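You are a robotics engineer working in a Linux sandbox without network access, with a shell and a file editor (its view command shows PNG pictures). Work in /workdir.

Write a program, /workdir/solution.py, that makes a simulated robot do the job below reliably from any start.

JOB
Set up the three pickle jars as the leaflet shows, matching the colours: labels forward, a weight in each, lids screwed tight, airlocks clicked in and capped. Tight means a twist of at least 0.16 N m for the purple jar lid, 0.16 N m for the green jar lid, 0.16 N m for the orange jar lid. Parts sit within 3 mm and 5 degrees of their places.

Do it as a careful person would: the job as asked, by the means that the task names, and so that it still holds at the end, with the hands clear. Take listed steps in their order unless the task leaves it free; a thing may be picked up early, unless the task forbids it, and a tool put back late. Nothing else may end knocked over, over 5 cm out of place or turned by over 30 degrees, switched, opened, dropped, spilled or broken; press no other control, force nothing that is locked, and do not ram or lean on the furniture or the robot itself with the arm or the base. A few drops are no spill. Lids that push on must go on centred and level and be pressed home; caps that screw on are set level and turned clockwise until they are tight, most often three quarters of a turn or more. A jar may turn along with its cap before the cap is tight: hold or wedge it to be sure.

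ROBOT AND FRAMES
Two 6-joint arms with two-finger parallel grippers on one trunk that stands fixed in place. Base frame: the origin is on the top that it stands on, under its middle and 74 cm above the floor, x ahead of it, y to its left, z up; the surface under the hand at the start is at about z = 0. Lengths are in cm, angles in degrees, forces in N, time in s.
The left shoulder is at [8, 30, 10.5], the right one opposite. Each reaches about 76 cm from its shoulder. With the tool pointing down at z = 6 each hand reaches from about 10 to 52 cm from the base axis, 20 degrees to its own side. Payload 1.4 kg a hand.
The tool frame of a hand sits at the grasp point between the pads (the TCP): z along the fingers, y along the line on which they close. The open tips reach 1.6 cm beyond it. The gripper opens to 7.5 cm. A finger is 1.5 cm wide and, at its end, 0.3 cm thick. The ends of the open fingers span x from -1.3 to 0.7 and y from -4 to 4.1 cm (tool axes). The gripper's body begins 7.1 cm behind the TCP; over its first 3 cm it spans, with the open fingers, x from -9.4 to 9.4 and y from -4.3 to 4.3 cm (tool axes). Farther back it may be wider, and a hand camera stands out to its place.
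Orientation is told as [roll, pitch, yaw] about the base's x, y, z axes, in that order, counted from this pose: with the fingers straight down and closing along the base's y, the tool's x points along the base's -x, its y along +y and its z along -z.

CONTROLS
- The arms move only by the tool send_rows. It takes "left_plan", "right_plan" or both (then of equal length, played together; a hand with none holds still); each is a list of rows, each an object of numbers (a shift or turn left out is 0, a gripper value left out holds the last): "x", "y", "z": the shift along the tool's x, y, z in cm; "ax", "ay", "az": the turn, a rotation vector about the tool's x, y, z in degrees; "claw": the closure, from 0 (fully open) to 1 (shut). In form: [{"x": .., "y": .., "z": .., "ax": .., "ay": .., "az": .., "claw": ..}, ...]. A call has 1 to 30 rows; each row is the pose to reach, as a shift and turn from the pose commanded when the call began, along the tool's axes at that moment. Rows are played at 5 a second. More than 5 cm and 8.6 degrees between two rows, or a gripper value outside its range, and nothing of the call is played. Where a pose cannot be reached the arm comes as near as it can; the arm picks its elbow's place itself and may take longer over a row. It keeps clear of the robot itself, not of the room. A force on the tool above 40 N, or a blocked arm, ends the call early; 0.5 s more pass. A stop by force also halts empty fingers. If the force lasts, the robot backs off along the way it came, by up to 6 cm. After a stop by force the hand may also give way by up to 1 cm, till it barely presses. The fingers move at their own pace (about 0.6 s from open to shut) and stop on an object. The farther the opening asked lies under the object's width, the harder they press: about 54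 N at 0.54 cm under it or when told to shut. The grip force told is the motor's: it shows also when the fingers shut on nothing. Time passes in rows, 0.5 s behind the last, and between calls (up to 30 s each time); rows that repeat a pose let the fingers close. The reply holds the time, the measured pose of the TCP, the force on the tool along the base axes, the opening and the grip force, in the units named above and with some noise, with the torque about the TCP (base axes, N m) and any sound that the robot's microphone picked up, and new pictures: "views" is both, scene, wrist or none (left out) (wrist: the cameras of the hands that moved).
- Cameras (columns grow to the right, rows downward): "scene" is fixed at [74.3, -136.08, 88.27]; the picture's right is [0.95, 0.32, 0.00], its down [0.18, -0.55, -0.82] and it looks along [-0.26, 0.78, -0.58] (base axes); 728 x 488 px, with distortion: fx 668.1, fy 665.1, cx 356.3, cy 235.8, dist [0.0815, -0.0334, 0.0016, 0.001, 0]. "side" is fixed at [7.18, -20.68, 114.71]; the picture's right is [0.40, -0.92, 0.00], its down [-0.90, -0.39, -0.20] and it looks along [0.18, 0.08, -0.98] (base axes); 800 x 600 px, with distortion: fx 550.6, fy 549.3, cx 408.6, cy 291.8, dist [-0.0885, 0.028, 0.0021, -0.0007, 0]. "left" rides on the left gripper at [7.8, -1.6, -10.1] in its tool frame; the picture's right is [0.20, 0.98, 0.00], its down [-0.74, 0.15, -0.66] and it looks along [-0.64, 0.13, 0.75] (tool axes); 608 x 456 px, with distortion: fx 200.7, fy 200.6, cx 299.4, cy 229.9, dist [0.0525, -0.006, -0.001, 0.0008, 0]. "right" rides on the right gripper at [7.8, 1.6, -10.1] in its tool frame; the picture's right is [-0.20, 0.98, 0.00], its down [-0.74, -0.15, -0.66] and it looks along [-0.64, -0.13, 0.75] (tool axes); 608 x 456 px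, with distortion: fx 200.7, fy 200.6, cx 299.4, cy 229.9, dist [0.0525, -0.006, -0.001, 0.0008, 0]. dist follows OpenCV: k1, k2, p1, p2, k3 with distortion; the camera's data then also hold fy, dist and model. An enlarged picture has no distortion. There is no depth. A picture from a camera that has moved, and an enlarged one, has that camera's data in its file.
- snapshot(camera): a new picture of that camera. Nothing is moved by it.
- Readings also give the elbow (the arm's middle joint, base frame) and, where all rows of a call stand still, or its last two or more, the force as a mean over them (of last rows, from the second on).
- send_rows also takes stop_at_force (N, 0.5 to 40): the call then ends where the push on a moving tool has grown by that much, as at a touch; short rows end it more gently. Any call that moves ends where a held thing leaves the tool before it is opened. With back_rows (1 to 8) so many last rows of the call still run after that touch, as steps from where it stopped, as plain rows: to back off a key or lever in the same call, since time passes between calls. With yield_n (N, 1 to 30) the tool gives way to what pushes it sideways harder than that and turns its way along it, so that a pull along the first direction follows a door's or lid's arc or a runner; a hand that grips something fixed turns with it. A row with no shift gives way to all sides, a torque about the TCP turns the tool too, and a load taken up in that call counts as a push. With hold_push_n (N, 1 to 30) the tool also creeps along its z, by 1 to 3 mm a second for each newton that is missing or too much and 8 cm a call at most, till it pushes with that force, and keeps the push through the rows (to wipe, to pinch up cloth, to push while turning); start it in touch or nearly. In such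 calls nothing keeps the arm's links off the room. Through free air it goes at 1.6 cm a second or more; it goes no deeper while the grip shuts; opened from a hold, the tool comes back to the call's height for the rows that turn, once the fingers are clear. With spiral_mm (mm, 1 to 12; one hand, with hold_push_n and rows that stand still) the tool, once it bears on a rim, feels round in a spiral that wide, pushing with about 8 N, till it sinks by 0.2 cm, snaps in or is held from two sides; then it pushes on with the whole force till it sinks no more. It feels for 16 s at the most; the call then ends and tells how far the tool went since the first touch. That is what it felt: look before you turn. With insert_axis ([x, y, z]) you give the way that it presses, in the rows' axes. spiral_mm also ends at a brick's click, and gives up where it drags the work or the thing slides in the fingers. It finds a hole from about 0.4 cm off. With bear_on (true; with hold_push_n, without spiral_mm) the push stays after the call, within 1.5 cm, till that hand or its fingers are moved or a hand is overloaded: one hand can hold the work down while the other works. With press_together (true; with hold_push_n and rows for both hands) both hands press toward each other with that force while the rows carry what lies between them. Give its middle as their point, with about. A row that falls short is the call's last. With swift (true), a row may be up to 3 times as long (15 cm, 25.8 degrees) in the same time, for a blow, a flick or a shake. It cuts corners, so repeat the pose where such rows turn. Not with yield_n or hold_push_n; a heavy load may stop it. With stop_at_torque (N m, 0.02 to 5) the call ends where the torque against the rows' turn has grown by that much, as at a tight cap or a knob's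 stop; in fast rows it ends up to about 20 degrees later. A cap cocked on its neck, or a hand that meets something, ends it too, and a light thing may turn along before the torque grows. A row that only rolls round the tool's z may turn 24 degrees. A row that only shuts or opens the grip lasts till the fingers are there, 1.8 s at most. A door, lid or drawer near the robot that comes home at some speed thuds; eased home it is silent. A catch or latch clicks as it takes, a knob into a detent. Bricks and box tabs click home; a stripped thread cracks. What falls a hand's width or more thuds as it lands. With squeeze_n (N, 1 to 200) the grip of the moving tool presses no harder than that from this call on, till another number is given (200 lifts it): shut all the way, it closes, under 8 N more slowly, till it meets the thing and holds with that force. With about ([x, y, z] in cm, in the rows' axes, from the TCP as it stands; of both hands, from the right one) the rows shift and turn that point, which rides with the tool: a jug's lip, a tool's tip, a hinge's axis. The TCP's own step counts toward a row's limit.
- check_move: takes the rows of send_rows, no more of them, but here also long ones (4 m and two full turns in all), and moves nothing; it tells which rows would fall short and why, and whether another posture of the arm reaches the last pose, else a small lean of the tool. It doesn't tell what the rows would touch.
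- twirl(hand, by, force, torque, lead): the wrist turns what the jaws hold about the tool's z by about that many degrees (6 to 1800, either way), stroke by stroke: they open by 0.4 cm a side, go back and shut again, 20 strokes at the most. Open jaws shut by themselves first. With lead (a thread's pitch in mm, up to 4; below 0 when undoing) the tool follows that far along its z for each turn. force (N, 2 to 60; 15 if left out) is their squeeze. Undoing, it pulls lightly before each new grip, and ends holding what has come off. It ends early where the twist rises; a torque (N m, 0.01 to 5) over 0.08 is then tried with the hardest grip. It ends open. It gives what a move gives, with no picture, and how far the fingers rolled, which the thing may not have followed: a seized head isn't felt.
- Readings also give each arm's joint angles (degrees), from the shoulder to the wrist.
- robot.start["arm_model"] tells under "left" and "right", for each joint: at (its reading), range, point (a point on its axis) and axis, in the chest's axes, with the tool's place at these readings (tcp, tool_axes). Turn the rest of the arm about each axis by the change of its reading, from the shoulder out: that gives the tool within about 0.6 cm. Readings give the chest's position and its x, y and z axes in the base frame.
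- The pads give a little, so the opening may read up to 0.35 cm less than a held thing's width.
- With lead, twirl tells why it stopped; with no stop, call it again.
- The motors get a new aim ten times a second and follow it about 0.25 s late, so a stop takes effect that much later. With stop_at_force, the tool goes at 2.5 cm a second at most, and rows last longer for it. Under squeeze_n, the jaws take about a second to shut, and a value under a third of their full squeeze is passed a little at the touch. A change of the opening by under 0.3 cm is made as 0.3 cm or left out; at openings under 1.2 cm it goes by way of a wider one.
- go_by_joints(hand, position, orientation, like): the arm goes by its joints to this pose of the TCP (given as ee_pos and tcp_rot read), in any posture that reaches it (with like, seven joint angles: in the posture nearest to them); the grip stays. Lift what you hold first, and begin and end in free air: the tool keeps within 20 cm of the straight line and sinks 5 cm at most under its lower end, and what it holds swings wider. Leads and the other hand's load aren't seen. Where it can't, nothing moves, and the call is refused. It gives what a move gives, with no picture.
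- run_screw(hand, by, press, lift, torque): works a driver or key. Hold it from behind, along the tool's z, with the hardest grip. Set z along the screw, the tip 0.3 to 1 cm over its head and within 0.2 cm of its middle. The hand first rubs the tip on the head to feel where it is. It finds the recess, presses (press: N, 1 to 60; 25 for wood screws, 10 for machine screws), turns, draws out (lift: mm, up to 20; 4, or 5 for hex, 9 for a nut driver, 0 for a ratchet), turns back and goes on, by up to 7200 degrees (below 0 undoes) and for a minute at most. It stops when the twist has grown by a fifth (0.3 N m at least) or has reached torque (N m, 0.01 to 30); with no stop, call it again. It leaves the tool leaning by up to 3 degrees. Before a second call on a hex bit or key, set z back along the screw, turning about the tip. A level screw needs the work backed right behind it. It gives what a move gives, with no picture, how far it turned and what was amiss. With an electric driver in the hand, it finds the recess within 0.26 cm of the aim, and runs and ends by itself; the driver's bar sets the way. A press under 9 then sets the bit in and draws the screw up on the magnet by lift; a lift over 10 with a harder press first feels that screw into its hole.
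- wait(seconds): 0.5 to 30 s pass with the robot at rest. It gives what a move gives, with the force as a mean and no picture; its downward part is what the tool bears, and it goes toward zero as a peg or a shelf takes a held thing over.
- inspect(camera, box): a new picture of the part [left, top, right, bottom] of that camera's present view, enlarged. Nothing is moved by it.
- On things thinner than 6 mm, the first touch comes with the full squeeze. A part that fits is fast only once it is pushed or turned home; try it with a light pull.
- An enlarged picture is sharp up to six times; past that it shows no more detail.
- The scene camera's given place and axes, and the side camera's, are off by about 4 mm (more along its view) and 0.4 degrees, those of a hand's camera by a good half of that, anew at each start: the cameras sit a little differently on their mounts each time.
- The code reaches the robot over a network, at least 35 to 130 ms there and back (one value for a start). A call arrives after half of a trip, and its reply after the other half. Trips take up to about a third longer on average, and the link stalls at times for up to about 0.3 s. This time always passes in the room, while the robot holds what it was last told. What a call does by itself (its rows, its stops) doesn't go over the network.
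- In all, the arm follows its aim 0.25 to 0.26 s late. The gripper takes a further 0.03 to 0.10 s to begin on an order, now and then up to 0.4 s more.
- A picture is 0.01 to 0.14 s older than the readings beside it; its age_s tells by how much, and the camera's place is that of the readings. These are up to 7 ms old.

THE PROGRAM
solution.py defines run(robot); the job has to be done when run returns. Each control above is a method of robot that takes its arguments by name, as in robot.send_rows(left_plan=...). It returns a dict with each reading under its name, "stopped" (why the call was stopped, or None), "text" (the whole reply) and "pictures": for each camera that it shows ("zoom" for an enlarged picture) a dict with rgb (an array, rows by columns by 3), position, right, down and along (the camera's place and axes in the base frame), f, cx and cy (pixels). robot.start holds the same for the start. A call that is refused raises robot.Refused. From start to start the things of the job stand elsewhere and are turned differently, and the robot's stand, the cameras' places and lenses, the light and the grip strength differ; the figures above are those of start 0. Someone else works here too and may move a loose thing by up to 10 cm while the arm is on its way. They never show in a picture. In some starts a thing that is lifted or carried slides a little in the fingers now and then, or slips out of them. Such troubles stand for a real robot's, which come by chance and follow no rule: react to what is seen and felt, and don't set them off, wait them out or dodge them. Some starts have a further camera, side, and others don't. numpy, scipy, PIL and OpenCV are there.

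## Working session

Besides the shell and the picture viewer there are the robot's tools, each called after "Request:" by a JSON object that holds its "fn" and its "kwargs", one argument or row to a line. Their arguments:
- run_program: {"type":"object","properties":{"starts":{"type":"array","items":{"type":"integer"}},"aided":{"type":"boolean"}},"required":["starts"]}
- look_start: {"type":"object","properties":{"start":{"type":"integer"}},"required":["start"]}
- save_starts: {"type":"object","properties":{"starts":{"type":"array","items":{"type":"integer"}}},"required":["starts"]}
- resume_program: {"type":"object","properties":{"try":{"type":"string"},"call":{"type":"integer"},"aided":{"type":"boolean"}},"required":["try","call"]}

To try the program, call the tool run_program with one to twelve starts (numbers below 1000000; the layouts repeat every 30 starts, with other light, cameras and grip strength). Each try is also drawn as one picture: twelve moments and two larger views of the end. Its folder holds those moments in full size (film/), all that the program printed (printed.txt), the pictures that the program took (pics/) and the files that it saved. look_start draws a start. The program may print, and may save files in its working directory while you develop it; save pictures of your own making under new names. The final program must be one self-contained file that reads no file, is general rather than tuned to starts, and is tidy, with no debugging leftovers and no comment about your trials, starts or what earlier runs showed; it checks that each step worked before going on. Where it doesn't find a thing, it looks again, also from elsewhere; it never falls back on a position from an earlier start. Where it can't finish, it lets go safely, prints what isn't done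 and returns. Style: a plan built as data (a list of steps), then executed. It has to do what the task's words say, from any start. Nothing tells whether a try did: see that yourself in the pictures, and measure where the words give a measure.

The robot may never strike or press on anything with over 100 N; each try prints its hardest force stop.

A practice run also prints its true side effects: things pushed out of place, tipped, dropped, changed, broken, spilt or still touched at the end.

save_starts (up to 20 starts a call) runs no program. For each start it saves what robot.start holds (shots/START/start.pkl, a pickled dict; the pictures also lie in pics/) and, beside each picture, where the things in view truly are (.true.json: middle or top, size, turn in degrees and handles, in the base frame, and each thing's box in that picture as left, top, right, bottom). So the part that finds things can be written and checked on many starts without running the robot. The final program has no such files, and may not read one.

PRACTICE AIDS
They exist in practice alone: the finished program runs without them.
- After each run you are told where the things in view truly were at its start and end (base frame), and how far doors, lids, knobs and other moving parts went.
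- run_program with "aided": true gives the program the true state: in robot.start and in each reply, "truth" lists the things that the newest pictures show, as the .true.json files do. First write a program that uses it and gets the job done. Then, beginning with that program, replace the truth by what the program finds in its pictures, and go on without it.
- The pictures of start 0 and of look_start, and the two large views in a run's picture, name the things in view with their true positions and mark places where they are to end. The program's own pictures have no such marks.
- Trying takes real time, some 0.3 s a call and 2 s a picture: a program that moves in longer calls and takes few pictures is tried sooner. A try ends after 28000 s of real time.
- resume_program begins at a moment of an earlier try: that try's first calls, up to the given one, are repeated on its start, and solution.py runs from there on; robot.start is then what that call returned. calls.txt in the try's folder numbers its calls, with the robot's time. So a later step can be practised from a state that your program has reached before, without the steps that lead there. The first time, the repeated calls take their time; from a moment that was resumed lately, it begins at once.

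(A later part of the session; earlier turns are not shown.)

```bash
cd /workdir; cat src/a_geometry.py src/b_robot.py src/c_things.py
```

```text
"""Set up three pickle jars in their rack: jars, weights, lids, airlocks, caps.

Lengths are in cm and angles in degrees. A pose is a 4 x 4 matrix in the base
frame; most functions also take stacks of poses.
"""
import collections
import contextlib
import functools
import itertools
import math
from dataclasses import dataclass, field

import cv2
import numpy as np
from scipy.spatial import ConvexHull
from scipy.spatial.transform import Rotation

X, Y, Z = np.eye(3)


class Trouble(Exception):
    """A step did not go as it should; the text says how."""


class NotFound(Trouble):
    """A whole search has not turned up all the parts."""


class Askew(Trouble):
    """The arm cannot make up for the way its load sits in the fingers."""


# ---------------------------------------------------------------- geometry

def norm(vector):
    return np.linalg.norm(vector, axis=-1)


def unit(vector):
    return vector / np.maximum(norm(vector), 1e-9)[..., None]


def ramp(value, zero, one):
    return np.clip((value - zero) / (one - zero), 0, 1)


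def grid(*axes):
    """All combinations of the axes' values, one to a row."""
    return np.stack(np.meshgrid(*axes, indexing='ij'), -1).reshape(-1, len(axes)).astype(float)


def frame(position=(0, 0, 0), turn=(0, 0, 0)):
    """The pose with this position and rotation vector."""
    position, turn = np.broadcast_arrays(np.asarray(position, float), np.asarray(turn, float))
    pose = np.zeros(turn.shape[:-1] + (4, 4))
    matrix = Rotation.from_rotvec(np.radians(turn).reshape(-1, 3)).as_matrix()
    pose[..., :3, :3] = matrix.reshape(turn.shape + (3,))
    pose[..., :3, 3] = position
    pose[..., 3, 3] = 1
    return pose


def spin(axis, angle):
    return frame(turn=np.multiply.outer(angle, axis))


def place(pose):
    return pose[..., :3, 3]


def turn_of(pose):
    turn = Rotation.from_matrix(pose[..., :3, :3].reshape(-1, 3, 3)).as_rotvec(degrees=True)
    return turn.reshape(pose.shape[:-2] + (3,))


def between(start, end):
    """Shift and turn from one pose to another, in the first one's axes."""
    step = np.linalg.inv(start) @ end
    return np.concatenate([place(step), turn_of(step)], -1)


def apply(pose, points):
    return points @ np.swapaxes(pose[..., :3, :3], -1, -2) + place(pose)[..., None, :]


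def to_local(pose, points):
    return (points - place(pose)) @ pose[:3, :3]


def moved(pose, shift):
    return frame(shift) @ pose


def turned(pose, turn, about):
    """The pose turned by a rotation vector of the base frame about a point."""
    return frame(about, turn) @ frame(-np.asarray(about)) @ pose


def swung(pose, angles):
    """The pose turned about the vertical through its origin."""
    return turned(pose, np.multiply.outer(angles, Z), place(pose))


def lean(pose):
    """The angle between the pose's z and the vertical."""
    return np.degrees(np.arccos(np.clip(pose[..., 2, 2], -1, 1)))


def righting(pose):
    """The smallest turn that makes the pose's z vertical."""
    return unit(np.cross(pose[..., :3, 2], Z)) * lean(pose)[..., None]


def bearing(vector):
    return np.degrees(np.arctan2(vector[..., 1], vector[..., 0]))


def wrapped(angle):
    return (angle + 180) % 360 - 180


def line(start, end, step=1.5, turn_step=5):
    """Poses along the straight way from start (left out) to end."""
    way = between(start, end)
    count = max(1, math.ceil(max(norm(way[:3]) / step, norm(way[3:]) / turn_step)))
    part = np.arange(1, count + 1)[:, None] / count
    return start @ frame(part * way[:3], part * way[3:])


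@dataclass
class Solid:
    """An obstacle: a box whose edges along z are rounded, at most to a cylinder."""
    pose: np.ndarray
    half: np.ndarray
    rounding: float = 0.0

    def at(self, pose):
        return Solid(pose @ self.pose, self.half, self.rounding)

    def distance(self, points):
        out = np.abs(to_local(self.pose, points)) - self.half
        side = norm(np.maximum(out[..., :2] + self.rounding, 0)) - self.rounding
        return np.hypot(np.maximum(side, 0), np.maximum(out[..., 2], 0))

    def points(self):
        """Points all over its walls."""
        around = np.linspace(0, 2 * np.pi, 16, endpoint=False) + np.pi / 16
        ways = np.c_[np.cos(around), np.sin(around)]
        rim = np.sign(ways) * (self.half[:2] - self.rounding) + self.rounding * ways
        levels = np.linspace(-self.half[2], self.half[2], 2 + int(self.half[2]))
        return apply(self.pose, np.vstack([np.c_[rim, np.full(16, z)] for z in levels]))


def block(half_x, half_y, low, high, rounding=0.0):
    return Solid(frame([0, 0, (low + high) / 2]), np.array([half_x, half_y, (high - low) / 2]), rounding)


def drum(radius, low, high):
    return block(radius, radius, low, high, radius)


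def clearance(balls, solids, enough=4.0):
    """The least gap between each set of balls (x, y, z, radius) and the solids."""
    flat = balls.reshape(-1, 4)
    gap = np.full(len(flat), float(enough))
    low, high = (flat[:, :3] - flat[:, 3:]).T.copy(), (flat[:, :3] + flat[:, 3:]).T.copy()
    for solid in solids:
        middle, size = place(solid.pose), np.abs(solid.pose[:3, :3]) @ solid.half + enough
        near = np.flatnonzero((low[0] < middle[0] + size[0]) & (high[0] > middle[0] - size[0])
                              & (low[1] < middle[1] + size[1]) & (high[1] > middle[1] - size[1])
                              & (low[2] < middle[2] + size[2]))
        if len(near):
            gap[near] = np.minimum(gap[near], solid.distance(flat[near, :3]) - flat[near, 3])
    return gap.reshape(balls.shape[:-1]).min(-1)


# ---------------------------------------------------------------- the robot's build

SHOULDER, UPPER_ARM, FOREARM, WRIST, HAND, TCP_OFFSET, ELBOW_BEND = 2.0, 26.4, 25.22, 7.4, 16.62, 4.4, 13.78
BASES = {'left': np.array([6, 30, 10.5]), 'right': np.array([6, -30, 10.5])}
JOINT_LOW = np.array([-148, -40, ELBOW_BEND + 15, -88, -80, -118])  # a straighter elbow makes the arm sway
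JOINT_HIGH = np.array([148, 118, 175, 88, 80, 118])
JOINT_GIVE = np.array([0.15, 0.15, 0.2, 4.8, 4.4, 4.4])  # degrees per N m
FULLY_OPEN = 7.5
FINGERS_DOWN = spin(Y, 180)

# Balls (x, y, z, radius) that cover upper arm, forearm and wrist, each in its link's frame.
LINK_BALLS = [np.array([(0, 0, z, 4.5) for z in (16, 21)] + [(0, 0, UPPER_ARM, 5.5)]),
              np.array([(0, 0, z, 3.8) for z in (6, 11, 16, 21, FOREARM)]),
              np.array([(-4, 0, 3, 3.6), (-6, 0, WRIST, 3.7), (-2, 0, WRIST, 3.6)])]
# The same for the gripper's motor, rails, camera stalk and camera, in the tool frame.
BODY_BALLS = np.array([(-4.4, 0, z, 3.2) for z in (-11, -14, -17)] + [(-8.4, 0, -10.3, 2.0)]
                      + [(x, y, -8.2, 1.1) for x in (-8.9, -6, -3.2, -0.4) for y in (-3.5, -1.2, 1.2, 3.5)]
                      + [(x, 0, -12, 1.0) for x in (0, 2, 4, 6)])
CAMERA_BALLS = {'left': (8.6, -1.7, -11, 1.7), 'right': (8.6, 1.7, -11, 1.7)}
# Cuts through a finger: z, the x of its sloped edge, its thickness. Its straight edge is at x = 0.7.
FINGER_CUTS = np.array([(1.6, -0.75, 0.3), (0.6, -1.7, 0.4), (-0.4, -2.6, 0.55), (-1.4, -3.5, 0.65),
                        (-2.6, -4.6, 1.1), (-3.8, -5.7, 1.6), (-4.8, -7.8, 2.0), (-5.9, -9.8, 2.4),
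                        (-7.2, -9.8, 2.4)])


def facing(azimuth, tilt, roll=0):
    """The tool's orientation with level pads and the fingers tilted from straight down toward an azimuth."""
    return spin(Z, azimuth) @ spin(-Y, tilt) @ FINGERS_DOWN @ spin(Z, roll)


def links(hand, joints):
    """The poses of upper arm, forearm, wrist and tool."""
    q = np.moveaxis(joints, -1, 0)[..., None]
    upper = frame(BASES[hand], q[0] * Z) @ frame(SHOULDER * X, q[1] * Y)
    fore = upper @ frame(UPPER_ARM * Z, (q[2] - ELBOW_BEND) * Y)
    wrist = fore @ frame(FOREARM * Z, (q[3] + ELBOW_BEND) * Y)
    tool = wrist @ frame(WRIST * Z, q[4] * X) @ spin(Z, q[5][..., 0]) @ frame([TCP_OFFSET, 0, HAND])
    return upper, fore, wrist, tool


def forward(hand, joints):
    return links(hand, joints)[-1]


def backward(hand, tool, straightest=ELBOW_BEND):
    """The joint angles for a tool pose; a pose that is too far is drawn in toward the shoulder."""
    centre = place(tool) - tool[..., :3, :3] @ [TCP_OFFSET, 0, HAND] - BASES[hand]
    heading = bearing(centre)
    axes = spin(-Z, heading) @ tool
    side = np.arcsin(np.clip(-axes[..., 1, 2], -1, 1))
    pitch = np.arctan2(axes[..., 0, 2], axes[..., 2, 2]) % (2 * np.pi)
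    roll = np.arctan2(axes[..., 1, 0], axes[..., 1, 1])
    out = norm(centre[..., :2]) - SHOULDER - WRIST * np.sin(pitch)
    up = centre[..., 2] - WRIST * np.cos(pitch)
    stretch = (out ** 2 + up ** 2 - UPPER_ARM ** 2 - FOREARM ** 2) / (2 * UPPER_ARM * FOREARM)
    bend = np.arccos(np.clip(stretch, -1, math.cos(math.radians(straightest - ELBOW_BEND))))
    shoulder = np.arctan2(out, up) - np.arctan2(FOREARM * np.sin(bend), UPPER_ARM + FOREARM * np.cos(bend))
    joints = np.degrees(np.stack([np.radians(heading), shoulder, bend, pitch - shoulder - bend, side, roll], -1))
    return joints + [0, 0, ELBOW_BEND, -ELBOW_BEND, 0, 0]


def strained(hand, joints, force):
    """The pose to command so that the soft joints stay where they are while the fingertips exert a force."""
    tips = place(forward(hand, joints + np.vstack([np.zeros(6), 1e-3 * np.eye(6)])) @ frame(Z))
    levers = (tips[1:] - tips[0]) / math.radians(1e-3) / 100
    return forward(hand, joints + JOINT_GIVE * (levers @ force))


def finger_points(opening):
    """Points on the two fingers, in the tool frame."""
    one = np.array([(x, opening / 2 + y, z) for z, edge, thick in FINGER_CUTS
                    for x, y in ((0.7, 0), (0.7, thick), (edge, 0), (edge, thick), (edge / 2, thick))])
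    return one, one * [1, -1, 1]


def hand_balls(hand, opening):
    fingers = np.vstack(finger_points(opening))
    return np.vstack([np.c_[fingers, np.zeros(len(fingers))], BODY_BALLS, CAMERA_BALLS[hand]])


def carried(pose, balls):
    points = apply(pose, balls[:, :3])
    return np.concatenate([points, np.broadcast_to(balls[:, 3:], points.shape[:-1] + (1,))], -1)


def arm_balls(hand, joints):
    return np.concatenate([carried(*pair) for pair in zip(links(hand, joints), LINK_BALLS)], -2)


# The camera pole, and the arms' pedestals with their plates.
ROBOT_SOLIDS = [drum(4.8, 0, 6), drum(3.2, 0, 90)] + [
    solid.at(frame(base * [1, 1, 0])) for base in BASES.values() for solid in (drum(5.2, 0, 14), block(3.8, 10.2, 0, 1.2))]


def joint_errors(joints, errors):
    """How far the joints truly stand from their readings: an offset each, and a sag under the arm's weight."""
    q = np.radians(np.moveaxis(joints, -1, 0))
    pitch = q[1] + q[2] + q[3]
    hand = np.sin(pitch) * (0.6 + 0.4 * np.cos(q[4]))
    elbow = np.sin(q[1] + q[2] - math.radians(ELBOW_BEND)) + 0.3 * hand
    none = np.zeros_like(pitch)
    loads = np.stack([none, np.sin(q[1]) + 0.6 * elbow - 1, elbow - 1, hand, np.cos(pitch) * np.sin(q[4]),
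                      np.sin(pitch) * np.sin(q[5])], -1)
    return errors[..., :6] + errors[..., 6:12] * loads


# The spread of these errors, and of the shift and turn of the hand's camera on its mount.
ERROR_SPREAD = [0.7, 0.7, 0.9, 2.8, 2.8, 2.8] + [0.01, 0.5, 0.8, 1.2, 0.8, 0.6] + [0.28] * 3 + [0.25] * 3


# ---------------------------------------------------------------- the things

COLOURS = ('purple', 'green', 'orange')
PARTS = ('jar', 'weight', 'lid', 'airlock', 'cap')
ROUND = ('weight', 'lid', 'cap')
POCKETS = (-10.0, 0.0, 10.0)
POCKET_FLOOR, RACK_TOP = 0.8, 2.5


def rings(*cuts):
    """Points on circles (radius, z) about the z axis."""
    around = np.linspace(0, 2 * np.pi, 48, endpoint=False)
    return np.vstack([np.c_[r * np.cos(around), r * np.sin(around), np.full(48, z)] for r, z in cuts])


def slab(xs, ys, zs):
    """Points along the long edges of a box."""
    return grid(np.linspace(*xs, 16), ys, zs)


def rounded_square(half, rounding, zs):
    return np.vstack([rings(*((rounding, z) for z in zs)) + corner
                      for corner in grid((-1, 1), (-1, 1), (0,)) * (half - rounding)])


@dataclass
class Shape:
    """A kind of thing. Its origin is the middle of its foot (an airlock's tip), with z up when it is fitted."""
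    solids: list  # what it fills
    pieces: list  # convex pieces whose outlines show in a picture: (points, how the inside looks)
    middle: float = 0.0  # z of its middle
    grip_z: float = 0.0  # z at which the fingers take it
    grip_width: float = 0.0
    seat: float = 0.0  # z of its origin over the table when it is fitted
    entry: float = 0.0  # how far above its seat it begins to go in
    period: float = 1.0  # the least turn about z after which its outline is the same
    tilts: tuple = (0,)  # the leans at which it can rest on the table, the usual one first


LABEL = grid((-1.85, 1.85), (-2.8,), (3.22, 4.96))  # the white field on a jar's front
FACES = spin(Z, np.arange(0, 360, 90))
BOARD = frame([0, -9.5, 0], [-29, 0, 0])
SHAPES = {
    'jar': Shape([block(2.8, 2.8, 0, 7.2, 0.5), drum(2.8, 0, 7.2), drum(2.55, 7.2, 9.4)],
                 [(rounded_square(2.6, 0.7, (0.3, 6.35)), 'pickles'), (rounded_square(2.8, 0.75, (0, 6.8)), 'glass'),
                  (rings((2.5, 7.6), (2.5, 9.4)), 'glass'), *((label, 'label') for label in apply(FACES, LABEL))],
                 4.0, 4.8, 5.6, POCKET_FLOOR, 1.7, period=90, tilts=(0, 90)),
    'weight': Shape([drum(1.9, 0, 0.9), drum(0.8, 0.9, 2.45)],
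                    [(rings((1.75, 0), (1.9, 0.15), (1.9, 0.75), (1.75, 0.9)), 'pale'),
                     (rings((0.78, 2.0), (0.8, 2.2), (0.62, 2.45)), 'knob')],
                    1.0, 2.0, 1.6, 7.2, 3.0, tilts=(0, 127)),
    'lid': Shape([drum(2.95, 0, 1.8), drum(1.0, 1.8, 2.4)],
                 [(rings((2.94, 0), (2.95, 1.83)), 'paint'), (rings((2.95, 1.83)), 'top'),
                  (rings((0.99, 1.83), (0.97, 2.4)), 'dark'), (rings((2.62, 0)), 'cavity')],
                 1.2, 1.35, 5.8, 8.8, 1.4, tilts=(0, 90, 180)),
    'airlock': Shape([drum(0.45, 0, 0.9), drum(0.9, 0.9, 1.7), drum(1.5, 1.7, 6.7)],
                     [(rings((0.28, 0), (0.42, 0.35), (0.42, 0.72)), 'plastic'), (rings((0.78, 0.9), (0.78, 1.5)), 'plastic'),
                      (rings((0.78, 1.5), (1.48, 2.3), (1.48, 3.1)), 'plastic'), (rings((0.8, 3.1), (0.8, 5.4)), 'plastic'),
                      (rings((1.48, 4.55), (1.48, 4.7)), 'thin plastic'), (rings((1.48, 3.1), (1.48, 6.7)), 'glass')],
                     3.35, 4.2, 2.96, 10.3, 0.9, tilts=(90,)),
    'cap': Shape([drum(1.9, 0, 1.6)],
                 [(rings((1.88, 0), (1.88, 1.5), (1.8, 1.6)), 'pale'), (rings((1.82, 1.58)), 'bright'),
                  (rings((1.6, 0)), 'cavity')], 0.8, 1.35, 3.76, 15.7, 1.3, tilts=(0, 90, 180)),
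    'rack': Shape([block(15, 4.5, 0, RACK_TOP), block(17.5, 1.3, 0, 0.3), block(16.8, 0.5, 0, 0.5)],
                  [(slab((-15, 15), (side * 2.9, side * 4.5), (0, RACK_TOP)), 'wood') for side in (-1, 1)]
                  + [(slab((-14.8, 14.8), (-3, 3), (0, RACK_TOP)), 'wood')]
                  + [(slab((x - 3.08, x + 3.08), (-3.08, 3.08), (RACK_TOP,)), 'hollow') for x in POCKETS],
                  1.2, period=180),
    'stand': Shape([block(9.5, 2.2, 0, 1.8), *(drum(2.2, 0, 1.8).at(frame(x * X)) for x in range(-6, 7, 3))],
                   [(slab((-9.5, 9.5), (-2.2, 2.2), (0, 1.8)), 'wood')], 0.9, 1.35, 4.4, period=180),
    'leaflet': Shape([Solid(BOARD @ frame([0, 5, 15]), np.array([21, 5, 15.5]))],
                     [(apply(BOARD, slab((-21, 21), (0,), (0, 30.4))), 'bright')], 13.0, period=360),
}


@dataclass(eq=False)
class Thing:
    kind: str
    colour: str
    pose: np.ndarray
    pocket: str = None  # the colour of the jar that it has been fitted to
    labels: np.ndarray = field(default_factory=lambda: np.zeros(4))  # the evidence for a label on each of a jar's faces
    turned: float = 0.0  # how far a lid has been screwed on
    clicked: bool = False

    def __str__(self):
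        return f'{self.colour or ""} {self.kind}'.strip()

    @property
    def shape(self):
        return SHAPES[self.kind]

    @property
    def middle(self):
        return place(self.pose) + self.shape.middle * self.pose[:3, 2]

    @property
    def loose(self):
        return self.kind in (*PARTS, 'stand') and not self.pocket

    @property
    def upset(self):
        return self.kind != 'airlock' and lean(self.pose) > 60

    def solids(self, pose=None):
        return [solid.at(self.pose if pose is None else pose) for solid in self.shape.solids]

    def points(self, pose=None):
        return np.vstack([solid.points() for solid in self.solids(pose)])


def stance(kind, tilt):
    """The pose of a thing that leans so on the table, with its middle over the origin."""
    shape = SHAPES[kind]
    pose = spin(Y, -tilt) @ frame(-shape.middle * Z)
    return moved(pose, -min(apply(pose, points)[:, 2].min() for points, _ in shape.pieces) * Z)


def solids_of(things):
    return [solid for thing in things for solid in thing.solids()]
```

```bash
cd /workdir; cat src/f_arm.py src/h_bench.py
```

```text
# ---------------------------------------------------------------- driving an arm

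GENTLE = 9.0  # the force at which a careful move stops
LIGHT = 6.0  # a squeeze under which the pads give way before a jar tips


def rows_to(start, aims):
    return [dict(zip(('x', 'y', 'z', 'ax', 'ay', 'az'), map(float, row))) for row in between(start, np.array(aims))]


def read_pose(reply, hand):
    pose = frame(reply[f'{hand}_ee_pos'])
    pose[:3, :3] = Rotation.from_euler('xyz', reply[f'{hand}_tcp_rot'], degrees=True).as_matrix()
    return pose @ FINGERS_DOWN


def white_balance(rgb):
    """Channel gains that make the picture's pale parts neutral."""
    pixels = rgb[::3, ::3].reshape(-1, 3) + 1.0
    pixels = pixels[(pixels.max(1) > 60) & (pixels.max(1) < 235)]
    gains = np.ones(3)
    for spread in (0.3, 0.15, 0.08):
        even = pixels * gains
        pale = even[np.ptp(even, axis=1) < spread * even.max(1)]
        if len(pale) > 100:
            gains /= np.median(pale / pale.mean(1, keepdims=True), 0)
    return gains


def zoom_box(view, points, margin=8):
    """The part of a picture, with the picture's proportions, that holds these points."""
    pixels = np.clip(view.pixel(points), 0, view.size)
    share = np.clip(((np.ptp(pixels, axis=0) + 2 * margin) / view.size).max(), 0.17, 1)
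    corner = np.clip((pixels.min(0) + pixels.max(0) - share * view.size) / 2, 0, (1 - share) * view.size)
    return [int(value) for value in (*corner, *(corner + share * view.size))]


class FixedCamera:
    def __init__(self, robot, name):
        self.robot, self.name = robot, name
        self.picture = robot.start['pictures'][name]
        self.balance = white_balance(self.picture['rgb'])
        self.pose = camera_pose(self.picture)

    def look(self, points=None):
        """A view; if points are given, enlarged to their part of the picture."""
        if points is None:
            picture = self.robot.snapshot(camera=self.name)['pictures'][self.name]
        else:
            box = zoom_box(View(self.picture, self.pose, self.balance), points)
            picture = self.robot.inspect(camera=self.name, box=box)['pictures']['zoom']
        return View(picture, self.pose, self.balance)


class Arm:
    """One arm. Its methods take and give true tool poses; its reading is what the motors tell."""

    def __init__(self, robot, hand, calibration):
        self.robot, self.hand, self.calibration = robot, hand, calibration
        self.take(robot.start)
        self.picture = robot.start['pictures'][hand]
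        self.balance = white_balance(self.picture['rgb'])
        calibration.mounts[hand] = np.linalg.inv(self.reading) @ camera_pose(self.picture)
        self.held = None
        self.hold = self.first_hold = None  # the held thing's pose in the tool frame: now, and when it was gripped
        self.calibrated = False
        self.snaps = 0  # how many have been heard
        self.shunned = []  # tool poses from which something has gone wrong

    def take(self, reply):
        self.reading = read_pose(reply, self.hand)
        self.opening = reply[f'{self.hand}_grip_width']
        self.force = np.array(reply[f'{self.hand}_contact_force'])
        self.gripping = reply[f'{self.hand}_finger_force'] > 3

    @property
    def tool(self):
        return self.calibration.tool(self.hand, self.reading)

    @property
    def joints(self):
        return backward(self.hand, self.reading)

    @property
    def load(self):
        """The pose of the held thing."""
        return self.tool @ self.hold

    def pushing(self, force):
        """Options that keep a push straight down through a call."""
        return {'hold_push_n': force, 'insert_axis': (-self.reading[2, :3]).tolist()}

    def send(self, rows, **options):
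        """Play rows. Returns why they were stopped, or None."""
        reply = self.robot.send_rows(**{f'{self.hand}_plan': rows}, **options)
        self.take(reply)
        self.snaps += 'snap' in reply['text'].partition('heard:')[2].partition('\n')[0]
        return reply['stopped'] or ('a pose is out of reach' if 'out of reach' in reply['text'] else None)

    def follow(self, tools, **options):
        """Go through these poses. Returns why the arm stopped short, or None."""
        joints = self.calibration.joints(self.hand, tools, JOINT_LOW[2] + 3)
        aims = forward(self.hand, np.clip(joints, 1.5 - JOINT_HIGH, JOINT_HIGH - 1.5))
        stopped = None
        while len(aims) and not stopped:
            aims = np.concatenate([line(*pair, 4, 8) for pair in zip([self.reading, *aims], aims)])
            stopped = self.send(rows_to(self.reading, aims[:30]), **options)
            aims = aims[30:]
        return stopped

    def move(self, tool, step=1.0, **options):
        return self.follow(line(self.tool, tool, step), **options)

    def settle(self, tool, tolerance):
        """Go gently to a pose close by, and correct until the readings agree with it."""
        stops = 0
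        for _ in range(7):
            way, off = between(self.tool, tool), place(tool) - place(self.tool)
            if stops == 3 or norm(off[:2]) < tolerance and abs(off[2]) < max(tolerance, 0.15) and norm(way[3:]) < 1:
                break
            share = max(0.5, 1 - 0.12 / max(norm(off), 0.01))
            stops += bool(self.move(self.tool @ frame(share * way[:3], way[3:]), 0.5, stop_at_force=GENTLE))
            self.check_load()
        if norm(place(tool) - place(self.tool)) > tolerance + 0.3:
            raise Trouble(f'the {self.hand} hand is held back')

    def press(self, force):
        self.send([{}] * 6, **self.pushing(force))

    def bear_down(self, most):
        """Press straight down, ever harder, until there is a snap or the force is most; then ease off."""
        start, joints, snaps = self.reading, self.joints, self.snaps
        aim = start
        for force in np.arange(4, 1.8 * most, 2.5):
            aim, before = strained(self.hand, joints, -force * Z), aim
            if self.send(rows_to(before, [aim] * 3)):
                return
            if self.snaps > snaps or self.force[2] > most:
                break
        self.send(rows_to(aim, line(aim, start, 0.3, 1.0)[-30:]))

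    def withdraw(self, way):
        """Move off by a shift, also after a push that has left the arm strained."""
        goal = moved(self.tool, way)
        if not self.move(goal) and norm(place(self.tool) - place(goal)) > 0.4:
            self.move(goal)

    def set_opening(self, width):
        if abs(self.opening - width) > 0.15:
            rows = [{'claw': float(np.clip(1 - width / FULLY_OPEN, 0, 1))}] * 2
            self.send(rows, **({'squeeze_n': 40} if width < self.opening else {}))

    def squeeze(self, force):
        self.send([{'claw': 1.0}] * 3, squeeze_n=force)

    def release(self, width):
        """Open from a slack grip, so that a tipped jar settles softly: a jolt would shift the weight in it."""
        self.squeeze(1)
        self.set_opening(width)

    def grip(self, thing, squeeze, width=None):
        """Shut the fingers, and check that they stop at the thing's width."""
        self.send([{'claw': 1.0}] * 5, squeeze_n=squeeze)
        if abs(self.opening + 0.1 - (width or thing.shape.grip_width)) > 0.4:
            raise Trouble(f'the fingers did not close on the {thing}')

    @property
    def has_lost_load(self):
        return self.held is not None and self.opening < 0.6 * self.held.shape.grip_width

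    def check_load(self):
        if self.has_lost_load:
            raise Trouble(f'the {self.held} has slipped out of the fingers')

    def look(self, points=None):
        """A view from the hand's camera; if points are given, enlarged to their part of the picture."""
        if points is None:
            picture = self.robot.snapshot(camera=self.hand)['pictures'][self.hand]
        else:
            whole = View(self.picture, self.calibration.camera(self.hand, self.reading), self.balance)
            picture = self.robot.inspect(camera=self.hand, box=zoom_box(whole, points))['pictures']['zoom']
        self.reading = camera_pose(picture) @ np.linalg.inv(self.calibration.mounts[self.hand])
        return View(picture, self.calibration.camera(self.hand, self.reading), self.balance)

    def screens(self):
        """Convex point sets that make up the arm."""
        upper, fore, wrist, _ = links(self.hand, backward(self.hand, self.tool))
        hand = (*finger_points(self.opening), grid((-9.8, 0.5), (-4.4, 4.4), (-7.2, -9.3)), rings((3, -9), (3, -19)) - 4.4 * X)
        return [apply(self.tool, points) for points in hand] + [
            apply(wrist, grid((-9, 3), (-3, 3), (-2, 10))), apply(fore, rings((3.5, -3), (3.5, FOREARM + 3))),
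            apply(upper, rings((4, -3), (4, UPPER_ARM + 3))), BASES[self.hand] + rings((5, -10.5), (5, 3))]


# ---------------------------------------------------------------- the work top: what is where, and getting about

PARKING = 20
# The quality of a fit from which a thing counts as seen where it is expected.
SEEN = {'jar': 0.33, 'weight': 0.5, 'lid': 0.42, 'airlock': 0.3, 'cap': 0.45, 'rack': 0.45, 'stand': 0.55, 'leaflet': 0.6}


def parked(hand, outward):
    """The tool's pose with the arm drawn in and turned so far away from the other."""
    return forward(hand, np.array([outward if hand == 'left' else -outward, -20, 100, 75, 0, 0.0]))


def fence_round(points, margin):
    """Walls at a margin round points of the table."""
    corners = cv2.convexHull(np.float32(points[:, :2]))
    corners = np.pad(cv2.approxPolyDP(corners, 3, True)[:, 0], ((0, 0), (0, 1)))
    return [block(200, 20, 0, 100).at(frame(corner, bearing(onward - corner) * Z) @ frame(-(20 + margin) * Y))
            for corner, onward in zip(corners, np.roll(corners, -1, 0))]


class Bench:
    def __init__(self, robot):
        self.robot = robot
        self.calibration = Calibration({})
        self.arms = {hand: Arm(robot, hand, self.calibration) for hand in BASES}
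        self.things = []
        self.walls = []
        self.unseen = []  # solids that stand in for things not found yet
        self.random = np.random.default_rng(0)

    def find(self, kind, colour=None):
        return [thing for thing in self.things if thing.kind == kind and colour in (None, thing.colour)]

    def besides(self, *things):
        return [other for other in self.things if other not in things]

    def other(self, arm):
        return next(other for other in self.arms.values() if other is not arm)

    def arm_for(self, point):
        """The arm that best takes a look at a point."""
        return min(self.arms.values(), key=lambda arm: norm(point - BASES[arm.hand]) + 25 * (not arm.calibrated))

    def fence_in(self):
        """The room's walls are not measured: the arms stay over the part of the table in use, and before the leaflet's back."""
        middles = np.array([thing.middle for thing in self.things])
        rack, (leaflet,) = self.calibration.rack(), self.find('leaflet')
        rack = rack @ spin(Z, 180 * (to_local(rack, leaflet.middle)[1] < 0))
        known, depth = [middles], to_local(rack, middles)[:, 1].max() + 11
        for hand, base in BASES.items():
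            tools = np.array([read_pose(self.robot.start, hand), parked(hand, PARKING)])
            known += [base + rings((9, 0)), *(place(tool) + rings((5, 0)) for tool in tools)]
            balls = np.vstack([*arm_balls(hand, backward(hand, tools)), *carried(tools, hand_balls(hand, FULLY_OPEN))])
            depth = max(depth, (to_local(rack, balls[:, :3])[:, 1] + balls[:, 3]).max() + 0.5)
        self.walls = [*fence_round(np.vstack(known), 13), block(200, 20, 0, 100).at(rack @ frame((depth + 20) * Y))]

    def solids(self, arm, things=None):
        """All that an arm has to keep clear of: as it is now, or among the given things with the other arm parked."""
        other = self.other(arm)
        tool = other.tool if things is None else parked(other.hand, PARKING)
        balls = np.vstack([arm_balls(other.hand, backward(other.hand, tool)), carried(tool, np.array([(-1, 0, -8, 11.0)]))])
        return (ROBOT_SOLIDS + self.walls + self.unseen + [drum(radius, -radius, radius).at(frame(middle)) for *middle, radius in balls]
                + solids_of(self.besides(arm.held) if things is None else things))

    def travel(self, arm, goal):
        way = route(arm, goal, self.solids(arm), self.random)
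        if way is None:
            arm.shunned.append(goal)
            raise Trouble(f'the {arm.hand} arm has no clear way')
        stopped = arm.follow(way)
        arm.check_load()
        for tolerance in (0.3, 1.0):
            if not stopped and tolerance < norm(place(arm.tool) - place(goal)) < 3:
                stopped = arm.move(goal)
        if stopped or norm(place(arm.tool) - place(goal)) > 1.5:
            arm.shunned.append(goal)
            raise Trouble(f'the {arm.hand} arm did not get there: {stopped}')

    def rise(self, arm):
        """Lift the tool over all that stands near it."""
        near = [thing.points() for thing in self.besides(arm.held) if thing.kind in PARTS and norm(thing.middle - place(arm.tool)) < 15]
        height = max([9.6] + [points[:, 2].max() for points in near]) + 3 + 5 * (arm.held is not None) - place(arm.tool)[2]
        if height > 0:
            arm.follow(within_limits(arm, line(arm.tool, moved(arm.tool, height * Z))))

    def park(self, arm, outward=PARKING):
        if norm(place(arm.tool) - place(parked(arm.hand, outward))) > 3:
            self.travel(arm, parked(arm.hand, outward))

    def engage(self, arm):
        """Get an arm ready for work: the other one out of the way, and its own errors known."""
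        self.park(self.other(arm))
        if not arm.calibrated:
            self.calibrate(arm)

    def viewpoint(self, arm, point, distance, azimuth, tilt):
        """A tool pose with a clear view of a point, about so far ahead of the fingers and pointing about so."""
        heading = bearing(point - BASES[arm.hand])
        azimuths, tilts, distances = grid(heading + np.arange(-120, 121, 15), np.arange(-10, 71, 10),
                                          distance * np.array([1, 0.7, 1.4, 2])).T
        tools = frame(point) @ facing(azimuths, tilts) @ frame(-distances[:, None] * Z)
        solids = self.solids(arm)
        least = 1.5 if arm.calibrated else 3.5
        cost = hardship(arm, tools, arm.opening, solids, least=least, easy=least + 1.5)
        cost += np.abs(wrapped(azimuths - azimuth)) / 25 + np.abs(tilts - tilt) / 15 + 2 * np.abs(np.log(distances / distance))
        able = np.flatnonzero(np.isfinite(cost))
        if not len(able):
            raise Trouble(f'the {arm.hand} arm cannot get a view of it')
        eyes = place(tools[able] @ self.calibration.mounts[arm.hand])
        rays = point + np.linspace(0.05, 1, 20)[:, None] * (eyes[:, None] - point)
        others = [solid for solid in solids if solid.distance(point) > 1.0]
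        cost[able] += 5 * ramp(clearance(np.pad(rays, ((0, 0), (0, 0), (0, 1))), others), 2, 0)
        return tools[cost.argmin()]

    def face(self, arm, point, distance, azimuth=None, tilt=30):
        """Bring an arm's camera to a view of a point, by default from the side of the arm's base."""
        azimuth = bearing(point - BASES[arm.hand]) if azimuth is None else azimuth
        self.travel(arm, self.viewpoint(arm, point, distance, azimuth, tilt))

    def screens(self, thing):
        """All that may hide a thing."""
        screens = [rings((4.5, 0), (4.5, 6))] + [screen for arm in self.arms.values() for screen in arm.screens()]
        for arm in self.arms.values():
            if arm.held:
                arm.held.pose = arm.load
        for other in self.besides(thing):
            below = thing.pocket and other.pocket == thing.pocket and other.shape.seat < thing.shape.seat
            if not below and (other.kind not in ('rack', 'stand') or thing.kind == 'stand'):
                points = other.points()
                if other.kind == 'leaflet':
                    points = points[points[:, 2] > 4]
                screens.append(np.maximum(points, [-np.inf, -np.inf, RACK_TOP]) if other.pocket else points)
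        return screens

    def view(self, eye, thing, points=None):
        """A view of a thing from an arm or a fixed camera; if points are given, enlarged to their part of the picture."""
        view = eye.look(points)
        view.screens = self.screens(thing)
        return view

    def sight_rack(self, arm):
        """The rack's pose as the arm has to aim at it from here, or None; each sighting improves the calibration."""
        rack, = self.find('rack')
        view = self.view(arm, rack)
        local = self.calibration.learn(arm.hand, arm.reading, view, rack)
        rack.pose = self.calibration.rack()
        return local

    def calibrate(self, arm):
        """Look at the rack with the wrist in many postures."""
        rack, = self.find('rack')
        sightings = 0
        for along, distance, azimuth, tilt in ((0, 20, 0, 35), (0, 16, -60, 25), (-6, 12, -90, 45), (6, 12, -20, 55),
                                               (-5, 12, 0, 10), (6, 12, 50, 45), (0, 16, 90, 25), (0, 14, 20, 20)):
            point = place(rack.pose @ frame([along, 0, 2]))
            self.face(arm, point, distance, bearing(point - BASES[arm.hand]) + azimuth, tilt)
            sightings += self.sight_rack(arm) is not None
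        if sightings < 4:
            raise Trouble(f'the {arm.hand} hand camera does not make out the rack')
        arm.calibrated = True

    def measure(self, eye, thing, doubt=1.0):
        """Measure a thing that lies within a few times doubt of where it was. Returns its pose as it is seen, or None."""
        middle, points = thing.middle, thing.points()
        view = self.view(eye, thing, points + 1.5 * doubt * np.sign(points - middle))
        turns = doubt * np.linspace(-36, 36, 7) if thing.shape.period > 1 or lean(thing.pose) > 30 else np.zeros(1)
        poses = spread(turned(thing.pose, np.outer(turns, Z), middle), grid(*2 * [doubt * np.linspace(-2.5, 2.5, 15)], (0,)))
        found = best_of([fit_resting(view, thing, thing.pose, doubt), locate(view, thing, poses, 3, 0.8 * doubt)])
        if found.quality < SEEN[thing.kind] or found.in_sight < 0.25:
            return None
        if thing.kind == 'jar':
            note_labels(view, thing, found)
        if not thing.pocket:
            thing.pose = found.pose
            thing.pose = moved(found.pose, (middle - thing.middle) * Z)
        return found.pose

    def measure_held(self, arm):
        """Measure how the held part sits in the fingers. True if it is seen there."""
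        arm.check_load()
        thing = arm.held
        thing.pose = arm.load
        if thing.kind not in PARTS:
            return False
        view = arm.look(thing.points() + np.sign(thing.points() - thing.middle))
        view.screens = arm.screens()[:4]
        found = fit_held(view, thing, arm.tool, arm.hold, arm.first_hold)
        if found.quality < SEEN[thing.kind]:
            return False
        hold = np.linalg.inv(arm.tool) @ found.pose
        if thing.kind == 'jar':
            note_labels(view, thing, found)
            if max(found.by_piece[-4:]) < 0.5 and (found.quality < 0.55 or slide(arm.hold, hold)[0] < 0.8):
                return False
        thing.pose, arm.hold = found.pose, hold
        return True
```

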